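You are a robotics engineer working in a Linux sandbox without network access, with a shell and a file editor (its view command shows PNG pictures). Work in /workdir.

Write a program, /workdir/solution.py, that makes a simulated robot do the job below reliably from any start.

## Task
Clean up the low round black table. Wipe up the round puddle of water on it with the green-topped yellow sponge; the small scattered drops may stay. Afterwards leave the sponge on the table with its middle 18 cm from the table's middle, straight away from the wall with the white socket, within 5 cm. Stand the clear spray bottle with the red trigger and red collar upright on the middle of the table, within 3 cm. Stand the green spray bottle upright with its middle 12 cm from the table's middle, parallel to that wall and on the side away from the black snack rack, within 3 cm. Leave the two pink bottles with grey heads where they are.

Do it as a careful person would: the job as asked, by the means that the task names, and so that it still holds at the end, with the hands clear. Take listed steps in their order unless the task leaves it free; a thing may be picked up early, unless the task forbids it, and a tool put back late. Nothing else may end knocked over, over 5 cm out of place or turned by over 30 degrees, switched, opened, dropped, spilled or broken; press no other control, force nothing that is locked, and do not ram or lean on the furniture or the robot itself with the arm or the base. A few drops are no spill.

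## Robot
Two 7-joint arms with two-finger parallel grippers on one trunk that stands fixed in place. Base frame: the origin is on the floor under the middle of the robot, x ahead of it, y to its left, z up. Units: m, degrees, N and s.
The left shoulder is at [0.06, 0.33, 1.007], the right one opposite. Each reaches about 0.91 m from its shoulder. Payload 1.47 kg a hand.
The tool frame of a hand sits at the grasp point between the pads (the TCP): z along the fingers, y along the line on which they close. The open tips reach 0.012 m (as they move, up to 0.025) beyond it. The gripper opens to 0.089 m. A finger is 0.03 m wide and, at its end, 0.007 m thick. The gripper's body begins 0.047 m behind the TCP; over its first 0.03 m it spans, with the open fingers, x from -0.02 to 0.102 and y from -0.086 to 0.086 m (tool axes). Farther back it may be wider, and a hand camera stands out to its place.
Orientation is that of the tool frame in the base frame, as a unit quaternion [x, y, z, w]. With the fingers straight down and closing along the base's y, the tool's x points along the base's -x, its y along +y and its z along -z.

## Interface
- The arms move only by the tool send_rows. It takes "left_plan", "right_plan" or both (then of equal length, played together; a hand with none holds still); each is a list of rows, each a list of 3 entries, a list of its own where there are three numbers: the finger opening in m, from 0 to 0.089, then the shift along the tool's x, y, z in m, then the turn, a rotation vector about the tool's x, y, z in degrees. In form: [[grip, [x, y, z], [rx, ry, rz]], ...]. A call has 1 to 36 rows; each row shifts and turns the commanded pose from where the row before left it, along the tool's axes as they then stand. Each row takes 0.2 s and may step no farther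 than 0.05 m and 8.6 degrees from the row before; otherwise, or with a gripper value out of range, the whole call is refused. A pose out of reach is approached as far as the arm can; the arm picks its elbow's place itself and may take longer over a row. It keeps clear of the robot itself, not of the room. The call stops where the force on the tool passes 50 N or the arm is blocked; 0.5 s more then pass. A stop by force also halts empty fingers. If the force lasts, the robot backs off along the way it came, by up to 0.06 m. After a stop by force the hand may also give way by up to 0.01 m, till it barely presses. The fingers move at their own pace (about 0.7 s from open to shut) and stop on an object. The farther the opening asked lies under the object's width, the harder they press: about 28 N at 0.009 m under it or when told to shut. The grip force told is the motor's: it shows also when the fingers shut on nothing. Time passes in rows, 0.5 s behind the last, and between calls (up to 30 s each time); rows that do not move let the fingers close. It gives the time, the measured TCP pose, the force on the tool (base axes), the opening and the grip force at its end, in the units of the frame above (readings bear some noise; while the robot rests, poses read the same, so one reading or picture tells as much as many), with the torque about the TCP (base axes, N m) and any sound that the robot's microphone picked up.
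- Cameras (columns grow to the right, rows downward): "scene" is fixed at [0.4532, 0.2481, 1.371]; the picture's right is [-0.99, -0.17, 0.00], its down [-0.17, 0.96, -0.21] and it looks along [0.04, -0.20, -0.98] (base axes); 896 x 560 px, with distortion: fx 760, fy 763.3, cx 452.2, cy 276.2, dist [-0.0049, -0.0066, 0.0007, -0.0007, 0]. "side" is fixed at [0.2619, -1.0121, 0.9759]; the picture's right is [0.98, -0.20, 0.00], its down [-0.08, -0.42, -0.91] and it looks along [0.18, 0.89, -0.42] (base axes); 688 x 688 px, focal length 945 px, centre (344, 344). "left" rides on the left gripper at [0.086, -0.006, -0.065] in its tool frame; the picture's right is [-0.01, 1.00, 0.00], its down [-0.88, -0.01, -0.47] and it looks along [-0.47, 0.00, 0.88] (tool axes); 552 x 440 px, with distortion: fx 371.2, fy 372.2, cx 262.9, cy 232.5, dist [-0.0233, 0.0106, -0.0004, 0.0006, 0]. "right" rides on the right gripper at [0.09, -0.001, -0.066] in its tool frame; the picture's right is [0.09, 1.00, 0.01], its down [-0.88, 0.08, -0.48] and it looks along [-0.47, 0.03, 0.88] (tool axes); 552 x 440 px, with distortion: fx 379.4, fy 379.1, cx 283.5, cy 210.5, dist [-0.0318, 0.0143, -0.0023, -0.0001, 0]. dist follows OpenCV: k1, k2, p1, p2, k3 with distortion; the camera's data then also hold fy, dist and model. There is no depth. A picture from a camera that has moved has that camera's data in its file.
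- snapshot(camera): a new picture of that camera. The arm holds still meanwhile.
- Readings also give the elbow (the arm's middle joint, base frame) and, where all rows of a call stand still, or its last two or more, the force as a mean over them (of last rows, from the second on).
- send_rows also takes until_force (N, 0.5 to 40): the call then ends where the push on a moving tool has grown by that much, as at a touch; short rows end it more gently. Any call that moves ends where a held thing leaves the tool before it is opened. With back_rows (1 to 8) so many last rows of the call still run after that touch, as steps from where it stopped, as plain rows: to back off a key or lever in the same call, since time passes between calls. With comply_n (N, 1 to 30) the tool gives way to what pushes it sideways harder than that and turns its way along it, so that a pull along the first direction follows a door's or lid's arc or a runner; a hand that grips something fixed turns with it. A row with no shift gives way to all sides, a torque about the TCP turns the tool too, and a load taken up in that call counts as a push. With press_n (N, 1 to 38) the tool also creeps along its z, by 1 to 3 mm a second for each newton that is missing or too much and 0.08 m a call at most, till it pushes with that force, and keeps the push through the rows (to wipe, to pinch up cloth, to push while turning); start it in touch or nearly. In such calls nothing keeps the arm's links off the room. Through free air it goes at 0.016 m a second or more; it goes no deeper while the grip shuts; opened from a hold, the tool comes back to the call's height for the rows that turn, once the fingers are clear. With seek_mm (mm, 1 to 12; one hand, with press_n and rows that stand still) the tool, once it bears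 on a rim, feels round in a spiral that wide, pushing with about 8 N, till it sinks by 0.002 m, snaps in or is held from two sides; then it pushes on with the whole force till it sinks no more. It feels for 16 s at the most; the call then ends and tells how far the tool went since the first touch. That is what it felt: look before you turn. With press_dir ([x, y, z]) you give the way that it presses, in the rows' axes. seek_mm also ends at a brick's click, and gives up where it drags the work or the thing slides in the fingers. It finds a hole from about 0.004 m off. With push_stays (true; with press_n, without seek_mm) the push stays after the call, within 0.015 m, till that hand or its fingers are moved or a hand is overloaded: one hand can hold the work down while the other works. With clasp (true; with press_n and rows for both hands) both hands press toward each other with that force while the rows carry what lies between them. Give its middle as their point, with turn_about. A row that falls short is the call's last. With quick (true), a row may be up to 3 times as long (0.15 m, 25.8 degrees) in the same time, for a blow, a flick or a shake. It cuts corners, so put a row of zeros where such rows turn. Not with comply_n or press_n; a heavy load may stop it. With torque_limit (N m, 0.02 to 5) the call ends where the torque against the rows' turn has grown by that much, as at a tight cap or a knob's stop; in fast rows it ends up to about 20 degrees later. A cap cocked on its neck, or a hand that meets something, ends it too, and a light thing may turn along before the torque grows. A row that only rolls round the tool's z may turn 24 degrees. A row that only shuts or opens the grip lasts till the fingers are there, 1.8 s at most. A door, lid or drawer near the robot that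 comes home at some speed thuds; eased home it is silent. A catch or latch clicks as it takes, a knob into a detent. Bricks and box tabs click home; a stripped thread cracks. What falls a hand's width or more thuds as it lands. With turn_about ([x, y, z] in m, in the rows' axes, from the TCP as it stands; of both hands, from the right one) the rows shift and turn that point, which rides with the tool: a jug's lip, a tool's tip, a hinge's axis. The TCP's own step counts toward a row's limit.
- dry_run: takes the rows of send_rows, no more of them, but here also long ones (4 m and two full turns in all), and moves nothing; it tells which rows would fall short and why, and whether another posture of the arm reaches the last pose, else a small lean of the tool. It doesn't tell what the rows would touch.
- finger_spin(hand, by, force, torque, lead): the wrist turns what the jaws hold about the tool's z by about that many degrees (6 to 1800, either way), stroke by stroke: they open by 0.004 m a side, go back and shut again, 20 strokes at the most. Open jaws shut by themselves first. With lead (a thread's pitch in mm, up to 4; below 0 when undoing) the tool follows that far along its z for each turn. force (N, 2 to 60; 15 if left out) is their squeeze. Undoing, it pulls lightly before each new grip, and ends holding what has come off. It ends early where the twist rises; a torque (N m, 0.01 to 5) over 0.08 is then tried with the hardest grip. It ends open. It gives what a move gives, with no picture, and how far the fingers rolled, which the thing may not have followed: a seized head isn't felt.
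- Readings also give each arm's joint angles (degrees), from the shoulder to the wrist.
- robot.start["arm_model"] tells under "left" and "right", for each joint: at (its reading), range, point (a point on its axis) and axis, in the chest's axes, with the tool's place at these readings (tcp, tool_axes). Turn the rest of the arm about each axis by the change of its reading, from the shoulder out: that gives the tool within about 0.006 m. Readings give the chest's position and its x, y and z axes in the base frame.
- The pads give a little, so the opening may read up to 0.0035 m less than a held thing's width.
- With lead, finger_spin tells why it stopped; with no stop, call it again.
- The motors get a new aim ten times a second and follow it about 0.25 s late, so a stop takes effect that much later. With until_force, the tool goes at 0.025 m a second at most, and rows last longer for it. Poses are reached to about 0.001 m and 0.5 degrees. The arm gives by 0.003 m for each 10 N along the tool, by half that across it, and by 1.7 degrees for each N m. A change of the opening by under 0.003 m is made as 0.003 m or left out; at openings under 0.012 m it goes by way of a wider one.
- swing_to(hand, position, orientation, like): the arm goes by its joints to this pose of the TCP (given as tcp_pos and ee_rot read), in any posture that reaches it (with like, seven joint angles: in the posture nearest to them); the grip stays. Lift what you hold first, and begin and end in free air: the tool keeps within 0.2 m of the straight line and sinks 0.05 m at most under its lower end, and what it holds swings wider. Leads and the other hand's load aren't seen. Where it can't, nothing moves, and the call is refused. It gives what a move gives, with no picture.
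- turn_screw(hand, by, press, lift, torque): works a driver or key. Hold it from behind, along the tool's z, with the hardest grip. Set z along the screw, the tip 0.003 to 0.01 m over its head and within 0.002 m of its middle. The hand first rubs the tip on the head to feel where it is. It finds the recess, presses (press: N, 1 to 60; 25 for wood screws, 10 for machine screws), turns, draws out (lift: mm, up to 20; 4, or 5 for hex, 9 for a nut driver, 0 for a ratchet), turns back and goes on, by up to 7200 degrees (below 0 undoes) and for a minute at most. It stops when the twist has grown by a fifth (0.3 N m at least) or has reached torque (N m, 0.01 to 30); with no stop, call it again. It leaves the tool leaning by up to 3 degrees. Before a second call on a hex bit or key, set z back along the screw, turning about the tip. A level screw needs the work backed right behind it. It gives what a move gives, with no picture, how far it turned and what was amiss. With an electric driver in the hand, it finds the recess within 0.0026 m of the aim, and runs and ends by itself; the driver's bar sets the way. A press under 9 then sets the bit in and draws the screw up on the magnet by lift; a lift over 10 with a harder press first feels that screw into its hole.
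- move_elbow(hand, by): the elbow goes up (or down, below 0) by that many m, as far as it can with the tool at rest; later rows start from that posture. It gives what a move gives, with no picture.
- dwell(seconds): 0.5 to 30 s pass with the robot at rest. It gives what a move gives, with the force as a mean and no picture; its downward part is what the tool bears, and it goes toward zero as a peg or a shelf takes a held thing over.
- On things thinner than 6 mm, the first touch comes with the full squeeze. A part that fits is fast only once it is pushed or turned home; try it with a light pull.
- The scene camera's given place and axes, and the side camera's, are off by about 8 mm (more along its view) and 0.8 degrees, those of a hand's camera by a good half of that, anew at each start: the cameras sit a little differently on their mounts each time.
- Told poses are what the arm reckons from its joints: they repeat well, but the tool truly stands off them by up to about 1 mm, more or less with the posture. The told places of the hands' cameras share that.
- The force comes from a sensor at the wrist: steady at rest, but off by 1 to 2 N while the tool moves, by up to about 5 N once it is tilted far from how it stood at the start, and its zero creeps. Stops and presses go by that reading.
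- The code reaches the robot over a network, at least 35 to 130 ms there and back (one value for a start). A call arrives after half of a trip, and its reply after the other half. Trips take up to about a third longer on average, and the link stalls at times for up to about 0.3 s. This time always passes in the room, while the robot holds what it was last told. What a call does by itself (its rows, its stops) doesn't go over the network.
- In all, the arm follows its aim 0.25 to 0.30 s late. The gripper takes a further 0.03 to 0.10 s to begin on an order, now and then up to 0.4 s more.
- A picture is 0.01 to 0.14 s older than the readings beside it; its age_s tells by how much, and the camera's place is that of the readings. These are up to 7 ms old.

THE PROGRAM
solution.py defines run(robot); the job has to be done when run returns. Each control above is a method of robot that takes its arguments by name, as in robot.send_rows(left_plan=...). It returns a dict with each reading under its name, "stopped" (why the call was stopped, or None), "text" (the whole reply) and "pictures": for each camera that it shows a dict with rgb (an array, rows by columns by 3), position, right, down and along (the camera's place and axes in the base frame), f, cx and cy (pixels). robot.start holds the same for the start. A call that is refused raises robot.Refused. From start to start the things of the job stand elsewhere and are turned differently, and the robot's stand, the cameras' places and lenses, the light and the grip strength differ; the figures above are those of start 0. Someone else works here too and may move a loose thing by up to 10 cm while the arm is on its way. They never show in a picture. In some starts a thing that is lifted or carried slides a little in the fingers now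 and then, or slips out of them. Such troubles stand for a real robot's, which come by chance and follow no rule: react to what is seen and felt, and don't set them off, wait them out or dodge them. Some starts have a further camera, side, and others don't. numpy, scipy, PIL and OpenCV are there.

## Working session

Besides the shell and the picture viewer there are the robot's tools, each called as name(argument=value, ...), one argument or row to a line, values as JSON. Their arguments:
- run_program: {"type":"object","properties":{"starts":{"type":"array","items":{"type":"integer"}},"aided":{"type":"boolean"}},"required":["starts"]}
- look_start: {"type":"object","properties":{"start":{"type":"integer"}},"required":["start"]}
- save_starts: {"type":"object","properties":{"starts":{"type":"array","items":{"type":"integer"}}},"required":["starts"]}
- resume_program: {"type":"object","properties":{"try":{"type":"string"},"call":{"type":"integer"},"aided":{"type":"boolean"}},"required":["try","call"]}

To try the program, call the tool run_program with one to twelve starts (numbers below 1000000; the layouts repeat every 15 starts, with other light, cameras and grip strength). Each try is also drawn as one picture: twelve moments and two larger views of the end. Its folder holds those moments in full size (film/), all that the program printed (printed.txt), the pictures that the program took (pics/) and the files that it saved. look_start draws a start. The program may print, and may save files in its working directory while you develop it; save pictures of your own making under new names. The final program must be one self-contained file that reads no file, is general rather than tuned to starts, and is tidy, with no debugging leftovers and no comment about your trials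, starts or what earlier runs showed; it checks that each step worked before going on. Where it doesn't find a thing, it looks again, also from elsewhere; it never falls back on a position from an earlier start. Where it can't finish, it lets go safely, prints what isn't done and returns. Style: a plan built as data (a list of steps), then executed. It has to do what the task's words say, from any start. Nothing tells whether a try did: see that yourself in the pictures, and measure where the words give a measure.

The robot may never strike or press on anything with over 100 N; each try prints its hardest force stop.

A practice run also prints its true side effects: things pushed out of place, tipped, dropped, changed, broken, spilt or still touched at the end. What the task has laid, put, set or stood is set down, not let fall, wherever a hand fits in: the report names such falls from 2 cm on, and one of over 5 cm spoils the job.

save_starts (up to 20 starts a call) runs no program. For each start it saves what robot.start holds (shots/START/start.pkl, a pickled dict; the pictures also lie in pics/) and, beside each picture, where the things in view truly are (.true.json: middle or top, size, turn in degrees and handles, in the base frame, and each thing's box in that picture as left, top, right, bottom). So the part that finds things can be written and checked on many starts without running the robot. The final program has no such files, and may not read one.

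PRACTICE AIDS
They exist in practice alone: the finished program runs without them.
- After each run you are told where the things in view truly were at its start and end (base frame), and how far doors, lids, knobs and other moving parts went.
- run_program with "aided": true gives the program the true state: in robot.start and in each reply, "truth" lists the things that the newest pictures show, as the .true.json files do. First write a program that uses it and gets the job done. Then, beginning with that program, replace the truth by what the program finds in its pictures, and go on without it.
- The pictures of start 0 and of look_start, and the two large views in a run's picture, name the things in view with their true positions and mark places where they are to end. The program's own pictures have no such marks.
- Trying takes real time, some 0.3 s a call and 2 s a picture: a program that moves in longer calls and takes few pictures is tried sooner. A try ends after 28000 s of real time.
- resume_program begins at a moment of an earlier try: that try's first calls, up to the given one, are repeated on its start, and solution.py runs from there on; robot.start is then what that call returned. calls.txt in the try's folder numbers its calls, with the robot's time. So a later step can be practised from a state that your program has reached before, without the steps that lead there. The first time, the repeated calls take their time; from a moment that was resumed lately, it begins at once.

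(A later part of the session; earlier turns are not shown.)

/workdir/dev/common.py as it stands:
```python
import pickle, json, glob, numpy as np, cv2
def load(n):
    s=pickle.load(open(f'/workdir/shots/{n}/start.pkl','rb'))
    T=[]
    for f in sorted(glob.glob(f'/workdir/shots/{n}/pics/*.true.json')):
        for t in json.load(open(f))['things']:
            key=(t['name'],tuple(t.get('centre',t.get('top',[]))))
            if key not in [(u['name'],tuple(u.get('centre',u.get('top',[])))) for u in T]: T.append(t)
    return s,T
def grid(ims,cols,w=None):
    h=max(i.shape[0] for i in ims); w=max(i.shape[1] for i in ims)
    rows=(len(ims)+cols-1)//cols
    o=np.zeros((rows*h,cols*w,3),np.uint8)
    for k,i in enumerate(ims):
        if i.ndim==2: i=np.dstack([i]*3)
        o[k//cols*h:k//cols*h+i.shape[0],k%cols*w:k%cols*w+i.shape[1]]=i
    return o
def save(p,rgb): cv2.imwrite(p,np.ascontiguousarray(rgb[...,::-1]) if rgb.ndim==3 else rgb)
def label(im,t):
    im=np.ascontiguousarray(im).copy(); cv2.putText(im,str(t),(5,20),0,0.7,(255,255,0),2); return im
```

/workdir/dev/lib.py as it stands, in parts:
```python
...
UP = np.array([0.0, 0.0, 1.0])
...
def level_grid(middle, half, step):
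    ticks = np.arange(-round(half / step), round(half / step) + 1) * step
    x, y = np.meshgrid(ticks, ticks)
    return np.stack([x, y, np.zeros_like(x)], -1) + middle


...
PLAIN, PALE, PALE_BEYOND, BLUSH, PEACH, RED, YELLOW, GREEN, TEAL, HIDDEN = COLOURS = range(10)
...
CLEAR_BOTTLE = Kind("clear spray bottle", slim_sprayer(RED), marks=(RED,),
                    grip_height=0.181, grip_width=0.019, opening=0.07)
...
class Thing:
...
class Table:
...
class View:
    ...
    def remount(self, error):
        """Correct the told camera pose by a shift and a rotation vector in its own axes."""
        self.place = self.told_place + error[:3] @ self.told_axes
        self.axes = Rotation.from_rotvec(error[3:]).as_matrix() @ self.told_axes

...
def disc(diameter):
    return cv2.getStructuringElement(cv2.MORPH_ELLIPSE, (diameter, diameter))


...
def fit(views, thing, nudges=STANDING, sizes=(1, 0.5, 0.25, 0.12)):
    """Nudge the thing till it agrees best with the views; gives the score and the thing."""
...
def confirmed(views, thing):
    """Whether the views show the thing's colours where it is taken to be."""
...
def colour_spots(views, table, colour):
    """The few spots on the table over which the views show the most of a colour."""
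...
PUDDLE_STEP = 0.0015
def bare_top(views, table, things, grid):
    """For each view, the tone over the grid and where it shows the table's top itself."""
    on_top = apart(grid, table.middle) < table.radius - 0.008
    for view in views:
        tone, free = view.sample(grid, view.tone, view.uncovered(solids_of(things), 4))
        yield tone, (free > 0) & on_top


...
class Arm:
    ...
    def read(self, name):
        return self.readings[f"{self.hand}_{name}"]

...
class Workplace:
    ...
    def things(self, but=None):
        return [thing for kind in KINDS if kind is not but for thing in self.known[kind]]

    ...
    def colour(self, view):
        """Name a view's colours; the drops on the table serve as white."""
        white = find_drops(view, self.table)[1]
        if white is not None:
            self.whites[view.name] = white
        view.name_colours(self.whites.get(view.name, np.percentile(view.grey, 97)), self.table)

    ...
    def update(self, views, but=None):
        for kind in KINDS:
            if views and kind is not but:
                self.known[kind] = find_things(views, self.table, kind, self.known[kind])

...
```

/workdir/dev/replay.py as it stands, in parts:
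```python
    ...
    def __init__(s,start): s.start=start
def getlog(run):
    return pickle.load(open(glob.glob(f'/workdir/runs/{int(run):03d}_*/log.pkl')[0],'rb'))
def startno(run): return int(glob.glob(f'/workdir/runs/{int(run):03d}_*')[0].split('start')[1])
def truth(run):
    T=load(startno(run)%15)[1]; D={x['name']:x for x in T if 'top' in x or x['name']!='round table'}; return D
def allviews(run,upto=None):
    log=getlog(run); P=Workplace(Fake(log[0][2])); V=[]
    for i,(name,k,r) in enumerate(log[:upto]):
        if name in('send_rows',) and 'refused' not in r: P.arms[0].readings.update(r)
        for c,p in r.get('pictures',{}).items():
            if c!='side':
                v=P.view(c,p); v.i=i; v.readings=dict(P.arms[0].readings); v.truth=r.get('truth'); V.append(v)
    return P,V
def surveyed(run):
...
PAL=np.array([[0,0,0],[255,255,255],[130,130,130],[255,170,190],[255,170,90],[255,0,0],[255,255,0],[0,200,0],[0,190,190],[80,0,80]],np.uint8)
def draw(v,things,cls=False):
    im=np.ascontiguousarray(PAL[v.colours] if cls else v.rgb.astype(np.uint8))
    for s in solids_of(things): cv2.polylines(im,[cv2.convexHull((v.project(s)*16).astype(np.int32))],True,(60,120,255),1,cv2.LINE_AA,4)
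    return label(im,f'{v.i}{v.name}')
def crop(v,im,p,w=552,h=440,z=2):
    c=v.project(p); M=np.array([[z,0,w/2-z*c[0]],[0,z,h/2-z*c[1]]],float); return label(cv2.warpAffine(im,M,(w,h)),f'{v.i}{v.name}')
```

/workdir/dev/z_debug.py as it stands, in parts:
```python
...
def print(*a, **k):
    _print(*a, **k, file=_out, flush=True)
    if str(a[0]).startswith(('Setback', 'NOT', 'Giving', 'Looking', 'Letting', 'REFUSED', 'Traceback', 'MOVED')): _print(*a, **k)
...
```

run_program(
  starts=[0,2,3,4,5,6,7],
  aided=true,
)

```text
start 0: the program ran to its end; ended at 187 s after 121 calls; force stops 0; side effects: none; picture: runs/007_start0/film.png
truly, at the start (base frame, m): sponge middle [0.487, -0.095, 0.316]; round table top [0.563, 0.161, 0.3], turned -48.0 degrees; green spray bottle middle [0.31, 0.171, 0.371], turned -48.0 degrees; clear spray bottle middle [0.629, -0.07, 0.369], turned -53.0 degrees; clear bottle's nozzle middle [0.595, -0.026, 0.476], turned to 90.0 degrees (shut 0.0, open 90.0); red-collared spray head middle [0.624, -0.063, 0.398], turned -53.0 degrees; trigger middle [0.601, -0.034, 0.445], turned to -0.0 degrees (shut 0.0, open 20.0); hooded spray head middle [0.305, 0.177, 0.403], turned -48.0 degrees; green bottle's nozzle middle [0.27, 0.216, 0.483], turned to 90.0 degrees (shut 0.0, open 90.0); trigger middle [0.276, 0.209, 0.448], turned to -0.0 degrees (shut 0.0, open 20.0); pink bottle's nozzle middle [0.626, 0.418, 0.476], turned to 90.0 degrees (shut 0.0, open 90.0); pink-collared spray head middle [0.658, 0.383, 0.398], turned -48.0 degrees; trigger middle [0.633, 0.411, 0.445], turned to -0.0 degrees (shut 0.0, open 20.0); pink bottle's nozzle middle [0.761, 0.27, 0.476], turned to 90.0 degrees (shut 0.0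, open 90.0); pink spray bottle middle [0.663, 0.377, 0.369], turned -48.0 degrees; trigger middle [0.767, 0.262, 0.445], turned to -0.0 degrees (shut 0.0, open 20.0)
truly, at the end (base frame, m): sponge middle [0.43, 0.037, 0.316]; round table top [0.563, 0.161, 0.3], turned -48.0 degrees; green spray bottle middle [0.481, 0.246, 0.371], turned -46.0 degrees; clear spray bottle middle [0.563, 0.158, 0.369], turned 47.0 degrees; green bottle's nozzle middle [0.439, 0.29, 0.483], turned to 90.0 degrees (shut 0.0, open 90.0)
truly, parts that move: clear bottle's nozzle turns from 0 (shut) to 90 (open) degrees: 90 at the start, 90 to 90 on the way, 90 at the end; trigger turns from 0 (shut) to 20 (open) degrees: -0 at the start, -0 to -0 on the way, -0 at the end; green bottle's nozzle turns from 0 (shut) to 90 (open) degrees: 90 at the start, 90 to 90 on the way, 90 at the end; trigger turns from 0 (shut) to 20 (open) degrees: -0 at the start, -0 to -0 on the way, -0 at the end; pink bottle's nozzle turns from 0 (shut) to 90 (open) degrees: 90 at the start, 90 to 90 on the way, 90 at the end; trigger turns from 0 (shut) to 20 (open) degrees: -0 at the start, -0 to -0 on the way, -0 at the end; pink bottle's nozzle turns from 0 (shut) to 90 (open) degrees: 90 at the start, 90 to 90 on the way, 90 at the end; trigger turns from 0 (shut) to 20 (open) degrees: -0 at the start, -0 to -0 on the way, -0 at the end

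start 2: the program ran to its end; ended at 178 s after 122 calls; force stops 0; side effects: none; picture: runs/007_start2/film.png
truly, at the start (base frame, m): sponge middle [0.514, -0.109, 0.311]; round table top [0.563, 0.169, 0.294], turned -45.0 degrees; green spray bottle middle [0.298, 0.156, 0.365], turned -46.0 degrees; clear spray bottle middle [0.646, -0.07, 0.364], turned -42.0 degrees; clear bottle's nozzle middle [0.606, -0.033, 0.471], turned to 90.0 degrees (shut 0.0, open 90.0); pink bottle's nozzle middle [0.611, 0.43, 0.471], turned to 90.0 degrees (shut 0.0, open 90.0); red-collared spray head middle [0.64, -0.065, 0.392], turned -42.0 degrees; pink-collared spray head middle [0.645, 0.397, 0.392], turned -45.0 degrees; trigger middle [0.613, -0.04, 0.439], turned to -0.0 degrees (shut 0.0, open 20.0); trigger middle [0.618, 0.423, 0.439], turned to -0.0 degrees (shut 0.0, open 20.0); pink bottle's nozzle middle [0.754, 0.289, 0.471], turned to 90.0 degrees (shut 0.0, open 90.0); pink spray bottle middle [0.651, 0.391, 0.364], turned -45.0 degrees; trigger middle [0.761, 0.282, 0.439], turned to -0.0 degrees (shut 0.0, open 20.0); hooded spray head middle [0.293, 0.162, 0.398], turned -46.0 degrees; green bottle's nozzle middle [0.256, 0.199, 0.477], turned to 90.0 degrees (shut 0.0, open 90.0); pink-collared spray head middle [0.787, 0.256, 0.392], turned -45.0 degrees
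truly, at the end (base frame, m): sponge middle [0.438, 0.039, 0.311]; round table top [0.563, 0.169, 0.294], turned -45.0 degrees; green spray bottle middle [0.478, 0.252, 0.365], turned -25.0 degrees; clear spray bottle middle [0.562, 0.17, 0.364], turned 28.0 degrees; green bottle's nozzle middle [0.424, 0.277, 0.477], turned to 90.0 degrees (shut 0.0, open 90.0)
truly, parts that move: clear bottle's nozzle turns from 0 (shut) to 90 (open) degrees: 90 at the start, 90 to 90 on the way, 90 at the end; pink bottle's nozzle turns from 0 (shut) to 90 (open) degrees: 90 at the start, 90 to 90 on the way, 90 at the end; trigger turns from 0 (shut) to 20 (open) degrees: -0 at the start, -0 to -0 on the way, -0 at the end; trigger turns from 0 (shut) to 20 (open) degrees: -0 at the start, -0 to -0 on the way, -0 at the end; pink bottle's nozzle turns from 0 (shut) to 90 (open) degrees: 90 at the start, 90 to 90 on the way, 90 at the end; trigger turns from 0 (shut) to 20 (open) degrees: -0 at the start, -0 to -0 on the way, -0 at the end; green bottle's nozzle turns from 0 (shut) to 90 (open) degrees: 90 at the start, 90 to 90 on the way, 90 at the end; trigger turns from 0 (shut) to 20 (open) degrees: -0 at the start, -0 to -0 on the way, -0 at the end

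start 3: the program ran to its end; ended at 174 s after 120 calls; force stops 0; side effects: none; picture: runs/007_start3/film.png
truly, at the start (base frame, m): sponge middle [0.487, -0.117, 0.309]; round table top [0.541, 0.138, 0.293], turned -45.0 degrees; green spray bottle middle [0.29, 0.136, 0.364], turned -48.0 degrees; clear spray bottle middle [0.633, -0.087, 0.362], turned -41.0 degrees; red-collared spray head middle [0.626, -0.082, 0.391], turned -41.0 degrees; clear bottle's nozzle middle [0.591, -0.051, 0.469], turned to 90.0 degrees (shut 0.0, open 90.0); trigger middle [0.598, -0.057, 0.438], turned to -0.0 degrees (shut 0.0, open 20.0); pink-collared spray head middle [0.626, 0.365, 0.391], turned -45.0 degrees; pink bottle's nozzle middle [0.593, 0.398, 0.469], turned to 90.0 degrees (shut 0.0, open 90.0); pink bottle's nozzle middle [0.733, 0.256, 0.469], turned to 90.0 degrees (shut 0.0, open 90.0); trigger middle [0.599, 0.391, 0.438], turned to -0.0 degrees (shut 0.0, open 20.0); trigger middle [0.74, 0.249, 0.438], turned to -0.0 degrees (shut 0.0, open 20.0); pink-collared spray head middle [0.766, 0.223, 0.391], turned -45.0 degrees; pink spray bottle middle [0.631, 0.359, 0.362], turned -45.0 degrees; pink spray bottle middle [0.772, 0.217, 0.362], turned -45.0 degrees; hooded spray head middle [0.286, 0.142, 0.396], turned -48.0 degrees
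truly, at the end (base frame, m): sponge middle [0.411, 0.012, 0.309]; round table top [0.541, 0.138, 0.293], turned -45.0 degrees; green spray bottle middle [0.457, 0.226, 0.364], turned -48.0 degrees; clear spray bottle middle [0.532, 0.132, 0.362], turned 30.0 degrees; green bottle's nozzle middle [0.417, 0.271, 0.476], turned to 90.0 degrees (shut 0.0, open 90.0)
truly, parts that move: clear bottle's nozzle turns from 0 (shut) to 90 (open) degrees: 90 at the start, 90 to 90 on the way, 90 at the end; trigger turns from 0 (shut) to 20 (open) degrees: -0 at the start, -0 to -0 on the way, -0 at the end; pink bottle's nozzle turns from 0 (shut) to 90 (open) degrees: 90 at the start, 90 to 90 on the way, 90 at the end; pink bottle's nozzle turns from 0 (shut) to 90 (open) degrees: 90 at the start, 90 to 90 on the way, 90 at the end; trigger turns from 0 (shut) to 20 (open) degrees: -0 at the start, -0 to -0 on the way, -0 at the end; trigger turns from 0 (shut) to 20 (open) degrees: -0 at the start, -0 to -0 on the way, -0 at the end; green bottle's nozzle turns from 0 (shut) to 90 (open) degrees: 90 at the start, 90 to 90 on the way, 90 at the end; trigger turns from 0 (shut) to 20 (open) degrees: -0 at the start, -0 to -0 on the way, -0 at the end

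start 4: the program ran to its end; ended at 214 s after 137 calls; force stops 0; side effects: none; picture: runs/007_start4/film.png
truly, at the start (base frame, m): sponge middle [0.513, -0.164, 0.309]; round table top [0.559, 0.091, 0.293], turned -42.0 degrees; green spray bottle middle [0.304, 0.069, 0.364], turned -45.0 degrees; clear spray bottle middle [0.669, -0.135, 0.362], turned -39.0 degrees; clear bottle's nozzle middle [0.627, -0.101, 0.469], turned to 90.0 degrees (shut 0.0, open 90.0); red-collared spray head middle [0.663, -0.13, 0.391], turned -39.0 degrees; trigger middle [0.634, -0.107, 0.438], turned to -0.0 degrees (shut 0.0, open 20.0); pink-collared spray head middle [0.632, 0.322, 0.391], turned -42.0 degrees; pink bottle's nozzle middle [0.598, 0.353, 0.469], turned to 90.0 degrees (shut 0.0, open 90.0); pink bottle's nozzle middle [0.745, 0.218, 0.469], turned to 90.0 degrees (shut 0.0, open 90.0); trigger middle [0.605, 0.347, 0.438], turned to -0.0 degrees (shut 0.0, open 20.0); trigger middle [0.752, 0.212, 0.438], turned to -0.0 degrees (shut 0.0, open 20.0); pink-collared spray head middle [0.78, 0.187, 0.391], turned -42.0 degrees; hooded spray head middle [0.299, 0.075, 0.396], turned -45.0 degrees; pink spray bottle middle [0.638, 0.316, 0.362], turned -42.0 degrees; green bottle's nozzle middle [0.262, 0.112, 0.476], turned to 90.0 degrees (shut 0.0, open 90.0)
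truly, at the end (base frame, m): sponge middle [0.436, -0.042, 0.309]; round table top [0.559, 0.091, 0.293], turned -42.0 degrees; green spray bottle middle [0.469, 0.171, 0.364], turned -45.0 degrees; clear spray bottle middle [0.557, 0.091, 0.362], turned 31.0 degrees; pink bottle's nozzle middle [0.598, 0.353, 0.469], turned to 90.0 degrees (shut 0.0, open 90.0); green bottle's nozzle middle [0.426, 0.213, 0.476], turned to 90.0 degrees (shut 0.0, open 90.0)
truly, parts that move: clear bottle's nozzle turns from 0 (shut) to 90 (open) degrees: 90 at the start, 90 to 90 on the way, 90 at the end; trigger turns from 0 (shut) to 20 (open) degrees: -0 at the start, -0 to -0 on the way, -0 at the end; pink bottle's nozzle turns from 0 (shut) to 90 (open) degrees: 90 at the start, 90 to 90 on the way, 90 at the end; pink bottle's nozzle turns from 0 (shut) to 90 (open) degrees: 90 at the start, 90 to 90 on the way, 90 at the end; trigger turns from 0 (shut) to 20 (open) degrees: -0 at the start, -0 to -0 on the way, -0 at the end; trigger turns from 0 (shut) to 20 (open) degrees: -0 at the start, -0 to -0 on the way, -0 at the end; green bottle's nozzle turns from 0 (shut) to 90 (open) degrees: 90 at the start, 90 to 90 on the way, 90 at the end; trigger turns from 0 (shut) to 20 (open) degrees: -0 at the start, -0 to -0 on the way, -0 at the end

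start 5: the program ran to its end; ended at 177 s after 120 calls; force stops 0; side effects: none; picture: runs/007_start5/film.png
truly, at the start (base frame, m): sponge middle [0.505, -0.167, 0.317]; round table top [0.592, 0.099, 0.3], turned -48.0 degrees; green spray bottle middle [0.328, 0.113, 0.371], turned -48.0 degrees; clear spray bottle middle [0.669, -0.147, 0.37], turned -43.0 degrees; clear bottle's nozzle middle [0.629, -0.11, 0.477], turned to 90.0 degrees (shut 0.0, open 90.0); trigger middle [0.636, -0.116, 0.446], turned to -0.0 degrees (shut 0.0, open 20.0); red-collared spray head middle [0.663, -0.141, 0.398], turned -43.0 degrees; hooded spray head middle [0.323, 0.119, 0.404], turned -48.0 degrees; green bottle's nozzle middle [0.288, 0.158, 0.484], turned to 90.0 degrees (shut 0.0, open 90.0); trigger middle [0.294, 0.151, 0.449], turned to -0.0 degrees (shut 0.0, open 20.0); pink bottle's nozzle middle [0.655, 0.357, 0.477], turned to 90.0 degrees (shut 0.0, open 90.0); pink-collared spray head middle [0.686, 0.322, 0.398], turned -48.0 degrees; trigger middle [0.661, 0.35, 0.446], turned to -0.0 degrees (shut 0.0, open 20.0); pink bottle's nozzle middle [0.789, 0.208, 0.477], turned to 90.0 degrees (shut 0.0, open 90.0); pink spray bottle middle [0.692, 0.316, 0.37], turned -48.0 degrees; trigger middle [0.795, 0.201, 0.446], turned to -0.0 degrees (shut 0.0, open 20.0)
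truly, at the end (base frame, m): sponge middle [0.457, -0.023, 0.317]; round table top [0.592, 0.099, 0.3], turned -48.0 degrees; green spray bottle middle [0.51, 0.187, 0.371], turned -48.0 degrees; clear spray bottle middle [0.59, 0.096, 0.37], turned 27.0 degrees; green bottle's nozzle middle [0.47, 0.232, 0.484], turned to 90.0 degrees (shut 0.0, open 90.0)
truly, parts that move: clear bottle's nozzle turns from 0 (shut) to 90 (open) degrees: 90 at the start, 90 to 90 on the way, 90 at the end; trigger turns from 0 (shut) to 20 (open) degrees: -0 at the start, -0 to -0 on the way, -0 at the end; green bottle's nozzle turns from 0 (shut) to 90 (open) degrees: 90 at the start, 90 to 90 on the way, 90 at the end; trigger turns from 0 (shut) to 20 (open) degrees: -0 at the start, -0 to -0 on the way, -0 at the end; pink bottle's nozzle turns from 0 (shut) to 90 (open) degrees: 90 at the start, 90 to 90 on the way, 90 at the end; trigger turns from 0 (shut) to 20 (open) degrees: -0 at the start, -0 to -0 on the way, -0 at the end; pink bottle's nozzle turns from 0 (shut) to 90 (open) degrees: 90 at the start, 90 to 90 on the way, 90 at the end; trigger turns from 0 (shut) to 20 (open) degrees: -0 at the start, -0 to -0 on the way, -0 at the end

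start 6: the program ran to its end; ended at 186 s after 131 calls; force stops 0; side effects: none; picture: runs/007_start6/film.png
truly, at the start (base frame, m): sponge middle [0.294, -0.484, 0.321]; round table top [0.497, -0.319, 0.305], turned -84.0 degrees; green spray bottle middle [0.297, -0.146, 0.376], turned -89.0 degrees; clear spray bottle middle [0.423, -0.565, 0.374], turned -86.0 degrees; green bottle's nozzle middle [0.296, -0.086, 0.488], turned to 90.0 degrees (shut 0.0, open 90.0); pink bottle's nozzle middle [0.701, -0.149, 0.482], turned to 90.0 degrees (shut 0.0, open 90.0); trigger middle [0.296, -0.096, 0.453], turned to -0.0 degrees (shut 0.0, open 20.0); hooded spray head middle [0.297, -0.139, 0.408], turned -89.0 degrees; trigger middle [0.702, -0.159, 0.45], turned to -0.0 degrees (shut 0.0, open 20.0); pink-collared spray head middle [0.705, -0.196, 0.403], turned -84.0 degrees; red-collared spray head middle [0.423, -0.557, 0.403], turned -86.0 degrees; clear bottle's nozzle middle [0.419, -0.51, 0.482], turned to 90.0 degrees (shut 0.0, open 90.0); trigger middle [0.42, -0.519, 0.45], turned to -0.0 degrees (shut 0.0, open 20.0); pink spray bottle middle [0.706, -0.204, 0.374], turned -84.0 degrees; pink bottle's nozzle middle [0.721, -0.348, 0.482], turned to 90.0 degrees (shut 0.0, open 90.0); trigger middle [0.722, -0.358, 0.45], turned to -0.0 degrees (shut 0.0, open 20.0)
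truly, at the end (base frame, m): sponge middle [0.318, -0.333, 0.321]; round table top [0.497, -0.319, 0.305], turned -84.0 degrees; green spray bottle middle [0.484, -0.198, 0.376], turned -89.0 degrees; clear spray bottle middle [0.496, -0.317, 0.374], turned -130.0 degrees
truly, parts that move: green bottle's nozzle turns from 0 (shut) to 90 (open) degrees: 90 at the start, 90 to 90 on the way, 90 at the end; pink bottle's nozzle turns from 0 (shut) to 90 (open) degrees: 90 at the start, 90 to 90 on the way, 90 at the end; trigger turns from 0 (shut) to 20 (open) degrees: -0 at the start, -0 to -0 on the way, -0 at the end; trigger turns from 0 (shut) to 20 (open) degrees: -0 at the start, -0 to -0 on the way, -0 at the end; clear bottle's nozzle turns from 0 (shut) to 90 (open) degrees: 90 at the start, 90 to 90 on the way, 90 at the end; trigger turns from 0 (shut) to 20 (open) degrees: -0 at the start, -0 to -0 on the way, -0 at the end; pink bottle's nozzle turns from 0 (shut) to 90 (open) degrees: 90 at the start, 90 to 90 on the way, 90 at the end; trigger turns from 0 (shut) to 20 (open) degrees: -0 at the start, -0 to -0 on the way, -0 at the end

start 7: the program ran to its end; ended at 292 s after 194 calls; force stops 0; side effects: none; picture: runs/007_start7/film.png
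truly, at the start (base frame, m): sponge middle [0.407, -0.155, 0.313]; round table top [0.619, 0.018, 0.297], turned -84.0 degrees; green spray bottle middle [0.422, 0.192, 0.368], turned -80.0 degrees; clear spray bottle middle [0.54, -0.222, 0.367], turned -84.0 degrees; red-collared spray head middle [0.539, -0.214, 0.395], turned -84.0 degrees; clear bottle's nozzle middle [0.534, -0.167, 0.474], turned to 90.0 degrees (shut 0.0, open 90.0); hooded spray head middle [0.421, 0.199, 0.401], turned -80.0 degrees; trigger middle [0.535, -0.177, 0.442], turned to -0.0 degrees (shut 0.0, open 20.0); pink bottle's nozzle middle [0.823, 0.187, 0.474], turned to 90.0 degrees (shut 0.0, open 90.0); trigger middle [0.824, 0.178, 0.442], turned to -0.0 degrees (shut 0.0, open 20.0); pink-collared spray head middle [0.828, 0.141, 0.395], turned -84.0 degrees; pink spray bottle middle [0.828, 0.132, 0.367], turned -84.0 degrees; pink bottle's nozzle middle [0.843, -0.012, 0.474], turned to 90.0 degrees (shut 0.0, open 90.0); trigger middle [0.843, -0.021, 0.442], turned to -0.0 degrees (shut 0.0, open 20.0); pink-collared spray head middle [0.847, -0.058, 0.395], turned -84.0 degrees; round table middle [0.619, 0.018, 0.147], turned -84.0 degrees
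truly, at the end (base frame, m): sponge middle [0.441, -0.004, 0.313]; round table top [0.619, 0.018, 0.297], turned -84.0 degrees; green spray bottle middle [0.601, 0.137, 0.368], turned -80.0 degrees; clear spray bottle middle [0.617, 0.018, 0.367], turned -129.0 degrees; green bottle's nozzle middle [0.591, 0.196, 0.48], turned to 90.0 degrees (shut 0.0, open 90.0); trigger middle [0.593, 0.186, 0.446], turned to -0.0 degrees (shut 0.0, open 20.0)
truly, parts that move: clear bottle's nozzle turns from 0 (shut) to 90 (open) degrees: 90 at the start, 90 to 90 on the way, 90 at the end; trigger turns from 0 (shut) to 20 (open) degrees: -0 at the start, -0 to -0 on the way, -0 at the end; pink bottle's nozzle turns from 0 (shut) to 90 (open) degrees: 90 at the start, 90 to 90 on the way, 90 at the end; trigger turns from 0 (shut) to 20 (open) degrees: -0 at the start, -0 to -0 on the way, -0 at the end; pink bottle's nozzle turns from 0 (shut) to 90 (open) degrees: 90 at the start, 90 to 90 on the way, 90 at the end; trigger turns from 0 (shut) to 20 (open) degrees: -0 at the start, -0 to -0 on the way, -0 at the end; trigger turns from 0 (shut) to 20 (open) degrees: -0 at the start, -0 to -0 on the way, -0 at the end; green bottle's nozzle turns from 0 (shut) to 90 (open) degrees: 90 at the start, 90 to 90 on the way, 90 at the end
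NOT done: stand the clear spray bottle on the middle.
```

```bash
cd /workdir/runs; for s in 0 2 3 4 5 6 7; do echo == $s; grep -v '^  #\|^held\|truth\|^last\|^Done\|^END [spgc][pirl][oena]' 007_start$s/trace.txt | cut -c1-330 | sed 's/array//g'; done; grep -h truth 007_start*/trace.txt | sort | uniq -c | sort -k1 -n | awk '{print}' | tr -s ' ' | cut -c1-70 | paste - - - | head -40
```

```text
== 0
puddle votes 0.56 0.42 4.0
contrast 0.5634419918060303
grasp right [   0.472   -0.109    0.336 -142.     -15.   ] -> [   0.361   -0.03     0.336 -122.     -15.   ] cost 0.83 fails 0
wet 0 of 2712
grasp right [   0.629   -0.071    0.485 -232.     -30.   ] -> [   0.562    0.158    0.485 -132.     -30.   ] cost 1.37 fails 0
not confirmed [0.31, 0.93, 0.0]
not confirmed [0.33, 0.76, 0.0]
grasp left [  0.31    0.171   0.486 132.      0.   ] -> [  0.48    0.246   0.486 132.      0.   ] cost -0.52 fails 0
END cpu 23 table (([0.5623, 0.1584, 0.3027]), 0.35) wall {'foot': ([0.88404822, 0.45844052, 0.        ]), 'facing': 43.0, 'score': 1.6481380313634872, 'socket': (1.3751411, -0.708, 0.20000000000000007), 'rack': ({1: 0.0, -1: 0.6639506716582251}, {1: 686, -1: 4441})} side -1
== 2
puddle votes 0.5 0.38 3.0
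contrast 0.7713228464126587
grasp right [   0.512   -0.112    0.33  -100.     -15.   ] -> [   0.397   -0.018    0.33  -100.     -15.   ] cost -0.17 fails 0
wet 0 of 2590
grasp right [   0.648   -0.073    0.477 -222.96   -30.   ] -> [   0.562    0.168    0.477 -152.96   -30.   ] cost 1.81 fails 0
not confirmed [0.43, 0.91, 0.0]
not confirmed [0.47, 0.86, 0.0]
grasp left [  0.295   0.16    0.481 135.04    0.   ] -> [  0.475   0.251   0.481 135.04    0.   ] cost -0.51 fails 0
END cpu 23 table (([0.5618, 0.1678, 0.2967]), 0.3493) wall {'foot': ([0.8496106 , 0.46583817, 0.        ]), 'facing': 46.0, 'score': 1.8434814885258675, 'socket': (1.5396299, -0.5319999999999998, 0.17200000000000004), 'rack': ({1: 0.0, -1: 0.5715481171548117}, {1: 2081, -1: 3485})} side -1
== 3
puddle votes 0.47 0.42 2.0
contrast 0.5038057565689087
grasp right [ 0.488 -0.116  0.326 -8.     0.   ] -> [ 0.412 -0.014  0.326 -8.     0.   ] cost 0.29 fails 0
wet 0 of 2524
grasp right [  0.635  -0.087   0.474 -40.96   20.   ] -> [ 0.54   0.137  0.474 29.04  20.   ] cost 0.5 fails 0
grasp left [  0.291   0.137   0.477 130.96    0.   ] -> [  0.457   0.224   0.477 130.96    0.   ] cost -0.31 fails 0
END cpu 24 table (([0.5401, 0.1372, 0.2929]), 0.3518) wall {'foot': ([0.839884  , 0.42670685, 0.        ]), 'facing': 44.0, 'score': 1.1333105757948942, 'socket': (1.5524553, -0.6359999999999999, 0.21200000000000008), 'rack': ({1: 0.0, -1: 0.786016477399243}, {1: 580, -1: 4391})} side -1
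== 4
puddle votes 0.55 0.41 3.0
contrast 0.6014152765274048
grasp right [   0.513   -0.163    0.326 -244.96    15.   ] -> [   0.383   -0.026    0.326 -244.96    15.   ] cost 0.23 fails 0
  dry left hand would fall short: row 3, 4 (row 3: the arm would meet the robot's body; short by 0.166 m and 10.0 degrees; no clear posture reaches the last
wet 0 of 2604
  dry right hand would fall short: row 3, 4, 5, 6, 7, 8 (row 3: the arm is stretched; short by 0.063 m and 22.0 degrees; another posture of the arm reaches 
grasp right [   0.67    -0.135    0.471 -219.04   -10.   ] -> [   0.557    0.09     0.471 -149.04   -10.   ] cost 0.5 fails 1
grasp left [  0.304   0.071   0.475 315.04    0.   ] -> [  0.469   0.172   0.475 315.04    0.   ] cost -0.42 fails 0
END cpu 29 table (([0.5572, 0.0897, 0.2925]), 0.3503) wall {'foot': ([0.85410884, 0.40805698, 0.        ]), 'facing': 47.0, 'score': 1.2242008689790964, 'socket': (1.4096154, -0.6359999999999999, 0.21600000000000008), 'rack': ({1: 0.0, -1: 0.7085610200364298}, {1: 1234, -1: 4292})} side -1
== 5
puddle votes 0.48 0.42 4.0
contrast 0.6041911244392395
grasp right [   0.506   -0.167    0.335 -234.       0.   ] -> [   0.4     -0.009    0.335 -234.       0.   ] cost -0.48 fails 0
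wet 0 of 2527
grasp right [   0.669   -0.149    0.481 -223.04   -20.   ] -> [   0.59     0.097    0.481 -153.04   -20.   ] cost 0.49 fails 0
grasp left [  0.327   0.111   0.487 132.      0.   ] -> [  0.509   0.187   0.487 132.      0.   ] cost -0.47 fails 0
END cpu 22 table (([0.5895, 0.0975, 0.3018]), 0.3508) wall {'foot': ([0.92084711, 0.39580736, 0.        ]), 'facing': 42.0, 'score': 1.578769588842988, 'socket': (1.1547475, -0.5039999999999998, 0.17200000000000004), 'rack': ({1: 0.0, -1: 0.6955388180764774}, {1: 1270, -1: 3352})} side -1
== 6
  dry left hand would fall short: row 4, 5 (row 4: the arm would meet the robot's body; short by 0.061 m and 5.0 degrees; no clear posture reaches the last 
  dry left hand would fall short: row 5, 6 (row 5: the arm would meet the robot's body; short by 0.03 m and 2.0 degrees; no clear posture reaches the last p
  dry left hand would fall short: row 4, 5 (row 4: the arm would meet the robot's body; short by 0.103 m and 10.0 degrees; no clear posture reaches the last
  dry left hand would fall short: row 4, 5 (row 4: the arm would meet the robot's body; short by 0.05 m and 3.0 degrees; no clear posture reaches the last p
  dry left hand would fall short: row 4, 5 (row 4: the arm would meet the robot's body; short by 0.033 m and 4.0 degrees; no clear posture reaches the last 
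  dry left hand would fall short: row 4, 5 (row 4: the arm would meet the robot's body; short by 0.13 m and 13.0 degrees; no clear posture reaches the last 
  dry left hand would fall short: row 4, 5 (row 4: the arm would meet the robot's body; short by 0.091 m and 6.0 degrees; no clear posture reaches the last 
  dry left hand would fall short: row 4, 5 (row 4: the arm would meet the robot's body; short by 0.092 m and 12.0 degrees; no clear posture reaches the last
  dry left hand would fall short: row 3, 4 (row 3: the arm would meet the robot's body; short by 0.096 m and 10.0 degrees; no clear posture reaches the last
puddle votes 0.54 0.43 3.0
contrast 0.517353892326355
grasp right [  0.293  -0.484   0.337 354.      0.   ] -> [  0.315  -0.332   0.337 354.      0.   ] cost 0.96 fails 0
wet 0 of 2648
grasp right [  0.422  -0.565   0.486 274.      0.   ] -> [  0.496  -0.317   0.486 229.      0.   ] cost -0.33 fails 0
grasp right [  0.296  -0.143   0.486 272.      0.   ] -> [  0.485  -0.198   0.486 272.      0.   ] cost -0.63 fails 0
  dry right hand would fall short: row 4, 5 (row 4: the arm would meet the robot's body; short by 0.018 m and 0.0 degrees; another posture of the arm reache
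  dry right hand would fall short: row 4, 5 (row 4: the arm would meet the robot's body; short by 0.118 m and 6.0 degrees; another posture of the arm reache
END cpu 28 table (([ 0.4956, -0.3171,  0.304 ]), 0.3505) wall {'foot': ([ 0.9443537 , -0.27784991,  0.        ]), 'facing': 5.0, 'score': 1.6367448000237346, 'socket': (0.79311216, -0.49199999999999977, 0.17200000000000004), 'rack': ({1: 0.0, -1: 0.895024077046549}, {1: 1591, -1: 3015})} side -1
== 7
puddle votes 0.48 0.44 3.0
contrast 0.4981323778629303
grasp right [  0.406  -0.154   0.33  -68.      0.   ] -> [  0.423  -0.022   0.33  -48.      0.   ] cost -0.53 fails 0
wet 0 of 2672
grasp right [  0.539  -0.224   0.477 -84.96  -10.   ] -> [   0.616    0.017    0.477 -129.96   -10.   ] cost 0.12 fails 0
grasp left [  0.421   0.191   0.482 280.96    0.   ] -> [  0.602   0.136   0.482 280.96    0.   ] cost -0.56 fails 0
grasp right [   0.618    0.017    0.477 -128.08   -10.   ] -> [   0.616    0.017    0.477 -128.08   -10.   ] cost 0.62 fails 0
grasp right [   0.612    0.01     0.478 -128.     -10.   ] -> [   0.616    0.017    0.478 -128.     -10.   ] cost 0.23 fails 0
NOT done: stand the clear spray bottle on the middle.
END cpu 47 table (([0.6165, 0.0172, 0.2969]), 0.3499) wall {'foot': ([1.05812688, 0.07143757, 0.        ]), 'facing': 7.0, 'score': 2.8455322682857513, 'socket': (1.0463618, -0.08799999999999941, 0.30000000000000016), 'rack': ({1: 0.0, -1: 0.7294045047824745}, {1: 3429, -1: 3141})} side -1
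 1 truth [ 0.0001 0.0012 -0.0023] {'tilt': 0} -1	 1 truth [ 0.0001 -0.0014 -0.0052] {} 54	 1 truth [ 0.0001 -0.0015 -0.0051] {} 54
 1 truth [ 0.0002 -0.0001 0.0015] {'tilt': 0} 0	 1 truth [ 0.0002 -0.0011 -0.0004] {'tilt': 1} 0	 1 truth [ 0.0003 0.001 -0.0006] {'tilt': 1} 0
 1 truth [ 0.0003 -0.0003 -0.0005] {'tilt': 0} 0	 1 truth [ 0.0003 -0.0007 0.0006] {'tilt': 0} 0	 1 truth [ 0.0003 -0.0008 -0.0064] {} -81
 1 truth [ 0.0003 -0.0017 -0.0048] {} 54	 1 truth [ 0.0003 -0.0033 -0.0037] {'tilt': 1} 0	 1 truth [ 0.0004 0.0001 -0.0177] {'tilt': 0} 0
 1 truth [ 0.0005 -0.0006 -0.0003] {'tilt': 0} 0	 1 truth [ 0.0006 0.002 -0.0021] {'tilt': 1} -1	 1 truth [ 0.0006 -0.0013 -0.0058] {} 54
 1 truth [ 0.0007 0.0022 -0.0013] {} 54	 1 truth [ 0.0007 -0. -0.0013] {'tilt': 0} 0	 1 truth [ 0.0007 -0.0013 -0.001 ] {'tilt': 0} 0
 1 truth [ 0.0007 -0.0018 -0.0055] {} 54	 1 truth [ 0.0008 -0.0016 -0.003 ] {'tilt': 0} 0	 1 truth [ 0.0009 -0.0009 -0.0065] {} -81
 1 truth [ 0.0009 -0.0012 -0.0066] {} -81	 1 truth [ 0.0009 -0.0012 -0.0069] {} -81	 1 truth [ 0.001 -0.0004 0.0006] {'tilt': 0} 0
 1 truth [ 0.001 -0.0016 -0.0032] {'tilt': 0} 0	 1 truth [ 0.0011 -0.001 -0.0071] {} -81	 1 truth [ 0.0013 0.0006 -0.0061] {} -38
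 1 truth [ 0.0013 0.0008 -0.0067] {} -58	 1 truth [ 0.0013 -0.0001 -0.0072] {} -58	 1 truth [ 0.0013 -0.0005 0.0005] {} 5
 1 truth [ 0.0014 -0. 0. ] {} 65	 1 truth [ 0.0014 -0.0007 0.0004] {'tilt': 0} 1	 1 truth [ 0.0014 -0.0017 0.0008] {'tilt': 1} 0
 1 truth [ 0.0015 -0.0001 -0.006 ] {} -58	 1 truth [ 0.0016 0.0002 -0.0001] {'tilt': 0} -1	 1 truth [ 0.0016 0.0005 -0.0071] {} -58
 1 truth [ 0.0016 -0.0001 -0.001 ] {'tilt': 0} 0	 1 truth [ 0.0016 -0.0002 -0.0003] {'tilt': 0} 1	 1 truth [ 0.0016 -0.0009 -0. ] {'tilt': 0} 1
 1 truth [ 0.0016 -0.0015 -0.0024] {} 65	 1 truth [ 0.0018 -0.0023 -0.0023] {} -50	 1 truth [ 0.0019 -0.0005 -0.0028] {} 5
 1 truth [ 0.0019 -0.0018 -0.0029] {} 65	 1 truth [ 0.002 -0.0001 -0.0004] {'tilt': 0} -1	 1 truth [ 0.002 -0.0005 -0.0022] {} 5
 1 truth [ 0.002 -0.0012 -0.0025] {} -50	 1 truth [ 0.0021 0.0001 -0.003 ] {} 5	 1 truth [ 0.0021 0.0003 -0.0004] {'tilt': 0} -1
 1 truth [ 0.0021 -0.0017 -0.0024] {} -70	 1 truth [ 0.0022 0.0001 -0.0023] {} 5	 1 truth [ 0.0022 -0.0014 -0.0004] {'tilt': 0} 1
 1 truth [ 0.0023 -0.0001 -0.0022] {} 5	 1 truth [ 0.0024 -0.0016 -0.0023] {} 65	 1 truth [ 0.0029 0.0001 -0.0004] {'tilt': 0} 0
 1 truth [ 0.0095 0.0007 -0.0014] {'tilt': 0} -1	 1 truth [ 0.0095 0.0012 -0.0013] {'tilt': 1} 0	 1 truth [ 0.0096 0.0012 -0.0014] {'tilt': 1} -1
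 1 truth [-0.0001 0.0007 0.0007] {'tilt': 0} 0	 1 truth [-0.0001 -0.0012 0.0005] {'tilt': 1} 0	 1 truth [-0.0002 -0.0003 0.0012] {'tilt': 0} 0
 1 truth [-0.0003 0.0005 -0.0045] {'tilt': 0} 0	 1 truth [-0.0004 0.001 -0.0018] {'tilt': 1} -1	 1 truth [-0.0004 -0. -0.0032] {} -38
 1 truth [-0.0004 -0.0007 -0.0178] {'tilt': 0} 0	 1 truth [-0.0005 -0.0002 -0.0006] {'tilt': 0} 0	 1 truth [-0.0006 0.0005 -0.0022] {'tilt': 0} -2
 1 truth [-0.0006 0.002 -0.0038] {'tilt': 1} 0	 1 truth [-0.0007 0.002 -0.0022] {} -81	 1 truth [-0.0007 -0.0001 -0.0025] {'tilt': 0} 0
 1 truth [-0.0008 0.0016 -0.0004] {} 8	 1 truth [-0.0012 -0.0002 -0.0024] {'tilt': 0} 0	 1 truth [-0.0013 0.0011 -0.0042] {'tilt': 0} 0
 1 truth [-0.0013 -0.001 -0.0019] {'tilt': 1} 1	 1 truth [-0.0013 -0.002 -0.0031] {} 49	 1 truth [-0.0015 -0.0005 -0.0036] {} 8
 1 truth [-0.0016 -0.0001 -0.0033] {} 8	 1 truth [-0.0016 -0.0007 -0.0014] {'tilt': 0} 0	 1 truth [-0.0016 -0.0017 -0.0036] {} 49
 1 truth [-0.0019 0.0005 -0.0022] {'tilt': 0} -1	 1 truth [-0.0019 -0. -0.0004] {} 69	 1 truth [-0.0019 -0.0006 -0.0033] {} 8
 1 truth [-0.0019 -0.0019 -0.0037] {} 49	 1 truth [-0.0019 -0.0021 -0.0041] {} 69	 1 truth [-0.002 -0.0005 -0.0042] {} 8
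 1 truth [-0.002 -0.0022 -0.0032] {} 49	 1 truth [-0.0021 -0.0005 -0.0033] {} 8	 1 truth [-0.0064 -0.0004 -0.0186] {'tilt': 0} 0
 1 truth [-0.0064 -0.0005 -0.0188] {'tilt': 0} 0	 1 truth [0.0001 0.0008 0.0012] {'tilt': 0} 0	 1 truth [0.0001 0.0019 0.001 ] {'tilt': 0} 0
 1 truth [0.0003 0.0005 0.0015] {'tilt': 0} 0		
```

View /workdir/runs/007_start7/film.png

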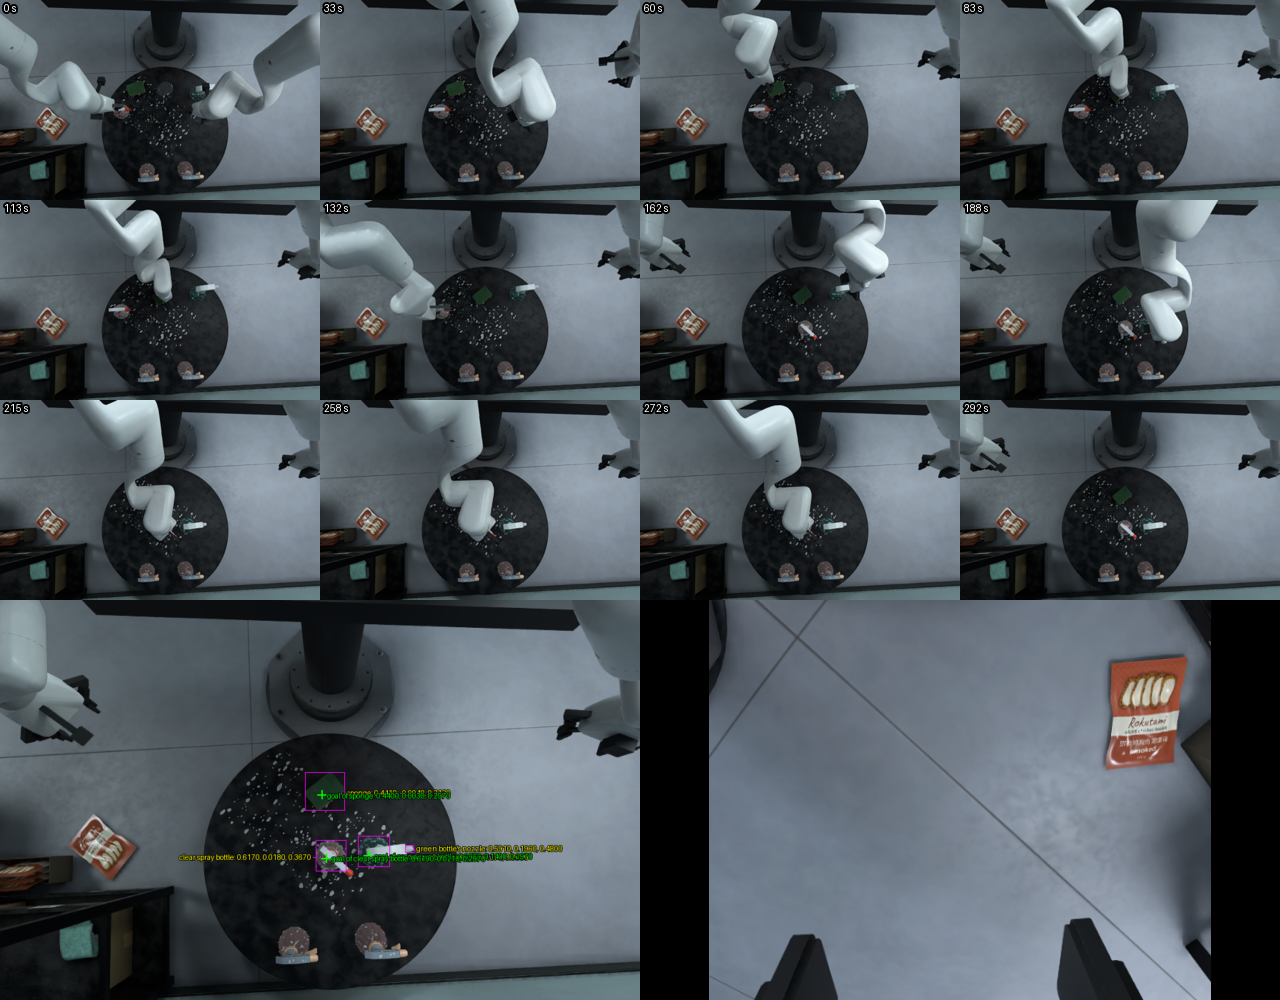

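```bash
cd /workdir/dev && python3 - <<'E'
s=open('replay.py').read()
s=s.replace('''def getlog(run):
    return pickle.load(open(glob.glob(f'/workdir/runs/{int(run):03d}_*/log.pkl')[0],'rb'))
def startno(run): return int(glob.glob(f'/workdir/runs/{int(run):03d}_*')[0].split('start')[1])
''','''def rundir(run): return sorted(glob.glob(f'/workdir/runs/*_start{run}') if '_' not in str(run) else [f'/workdir/runs/{run}'])[-1]
def getlog(run): return pickle.load(open(rundir(run)+'/log.pkl','rb'))
def startno(run): return int(rundir(run).split('start')[1])
''')
s+='''
import os
def cached(run):
    f='/tmp/cache_'+os.path.basename(rundir(run))+'.pkl'
    if os.path.exists(f):
        mounts,table=pickle.load(open(f,'rb')); P,V=allviews(run); P.mounts=mounts; P.table=Table(*table)
        sc=[i for i,v in enumerate(V) if v.name=='scene']; S=[V[sc[2]]]+[v for v in V[:sc[2]] if v.name!='scene']
        for v in V: v.remount(P.mounts[v.name]); P.colour(v)
        P.update(S[:1]); return P,V,S
    P,V,S=surveyed(run); pickle.dump((P.mounts,(P.table.middle,P.table.radius)),open(f,'wb')); return P,V,S
'''
open('replay.py','w').write(s)
E
cat > t7.py <<'E'
from replay import *
ims=[]
for run in (7,0,3):
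    P,V,S=cached(run)
    v=V[-1]; t=[t for t in v.truth if t['name']=='clear spray bottle'][0]
    g=Thing(CLEAR_BOTTLE,np.r_[t['centre'][:2],P.table.middle[2]],t['yaw']+180); _,g=fit([v],g)
    print(run,confirmed([v],g),g.conf, len(colour_spots([v],P.table,BLUSH)))
    ims+=[crop(v,v.rgb.astype(np.uint8),g.foot+.1*UP,300,300,4),crop(v,PAL[v.colours],g.foot+.1*UP,300,300,4),crop(v,draw(v,[g],1),g.foot+.1*UP,300,300,4)]
    G=level_grid(P.table.middle,P.table.radius,PUDDLE_STEP)
    maps=[]
    for tone,seen in bare_top(S,P.table,P.things(),G):
        even=cv2.GaussianBlur(cv2.morphologyEx(tone, cv2.MORPH_OPEN, disc(13)), (0, 0), 1.5)
        if seen.sum()>1000: maps.append(np.where(seen,even-np.median(even[seen]),np.nan))
    m=np.nan_to_num(np.nanmedian(maps,0)); ims.append(cv2.resize(np.clip(m*200+60,0,255).astype(np.uint8),(300,300)))
save('/tmp/a.png',grid(ims,4))
E
python3 -W ignore t7.py
```

```text
7 False [0.9, 0.26, 0.54] 3
0 True [0.94, 0.96, 0.8] 3
3 True [0.95, 0.96, 0.85] 3
```

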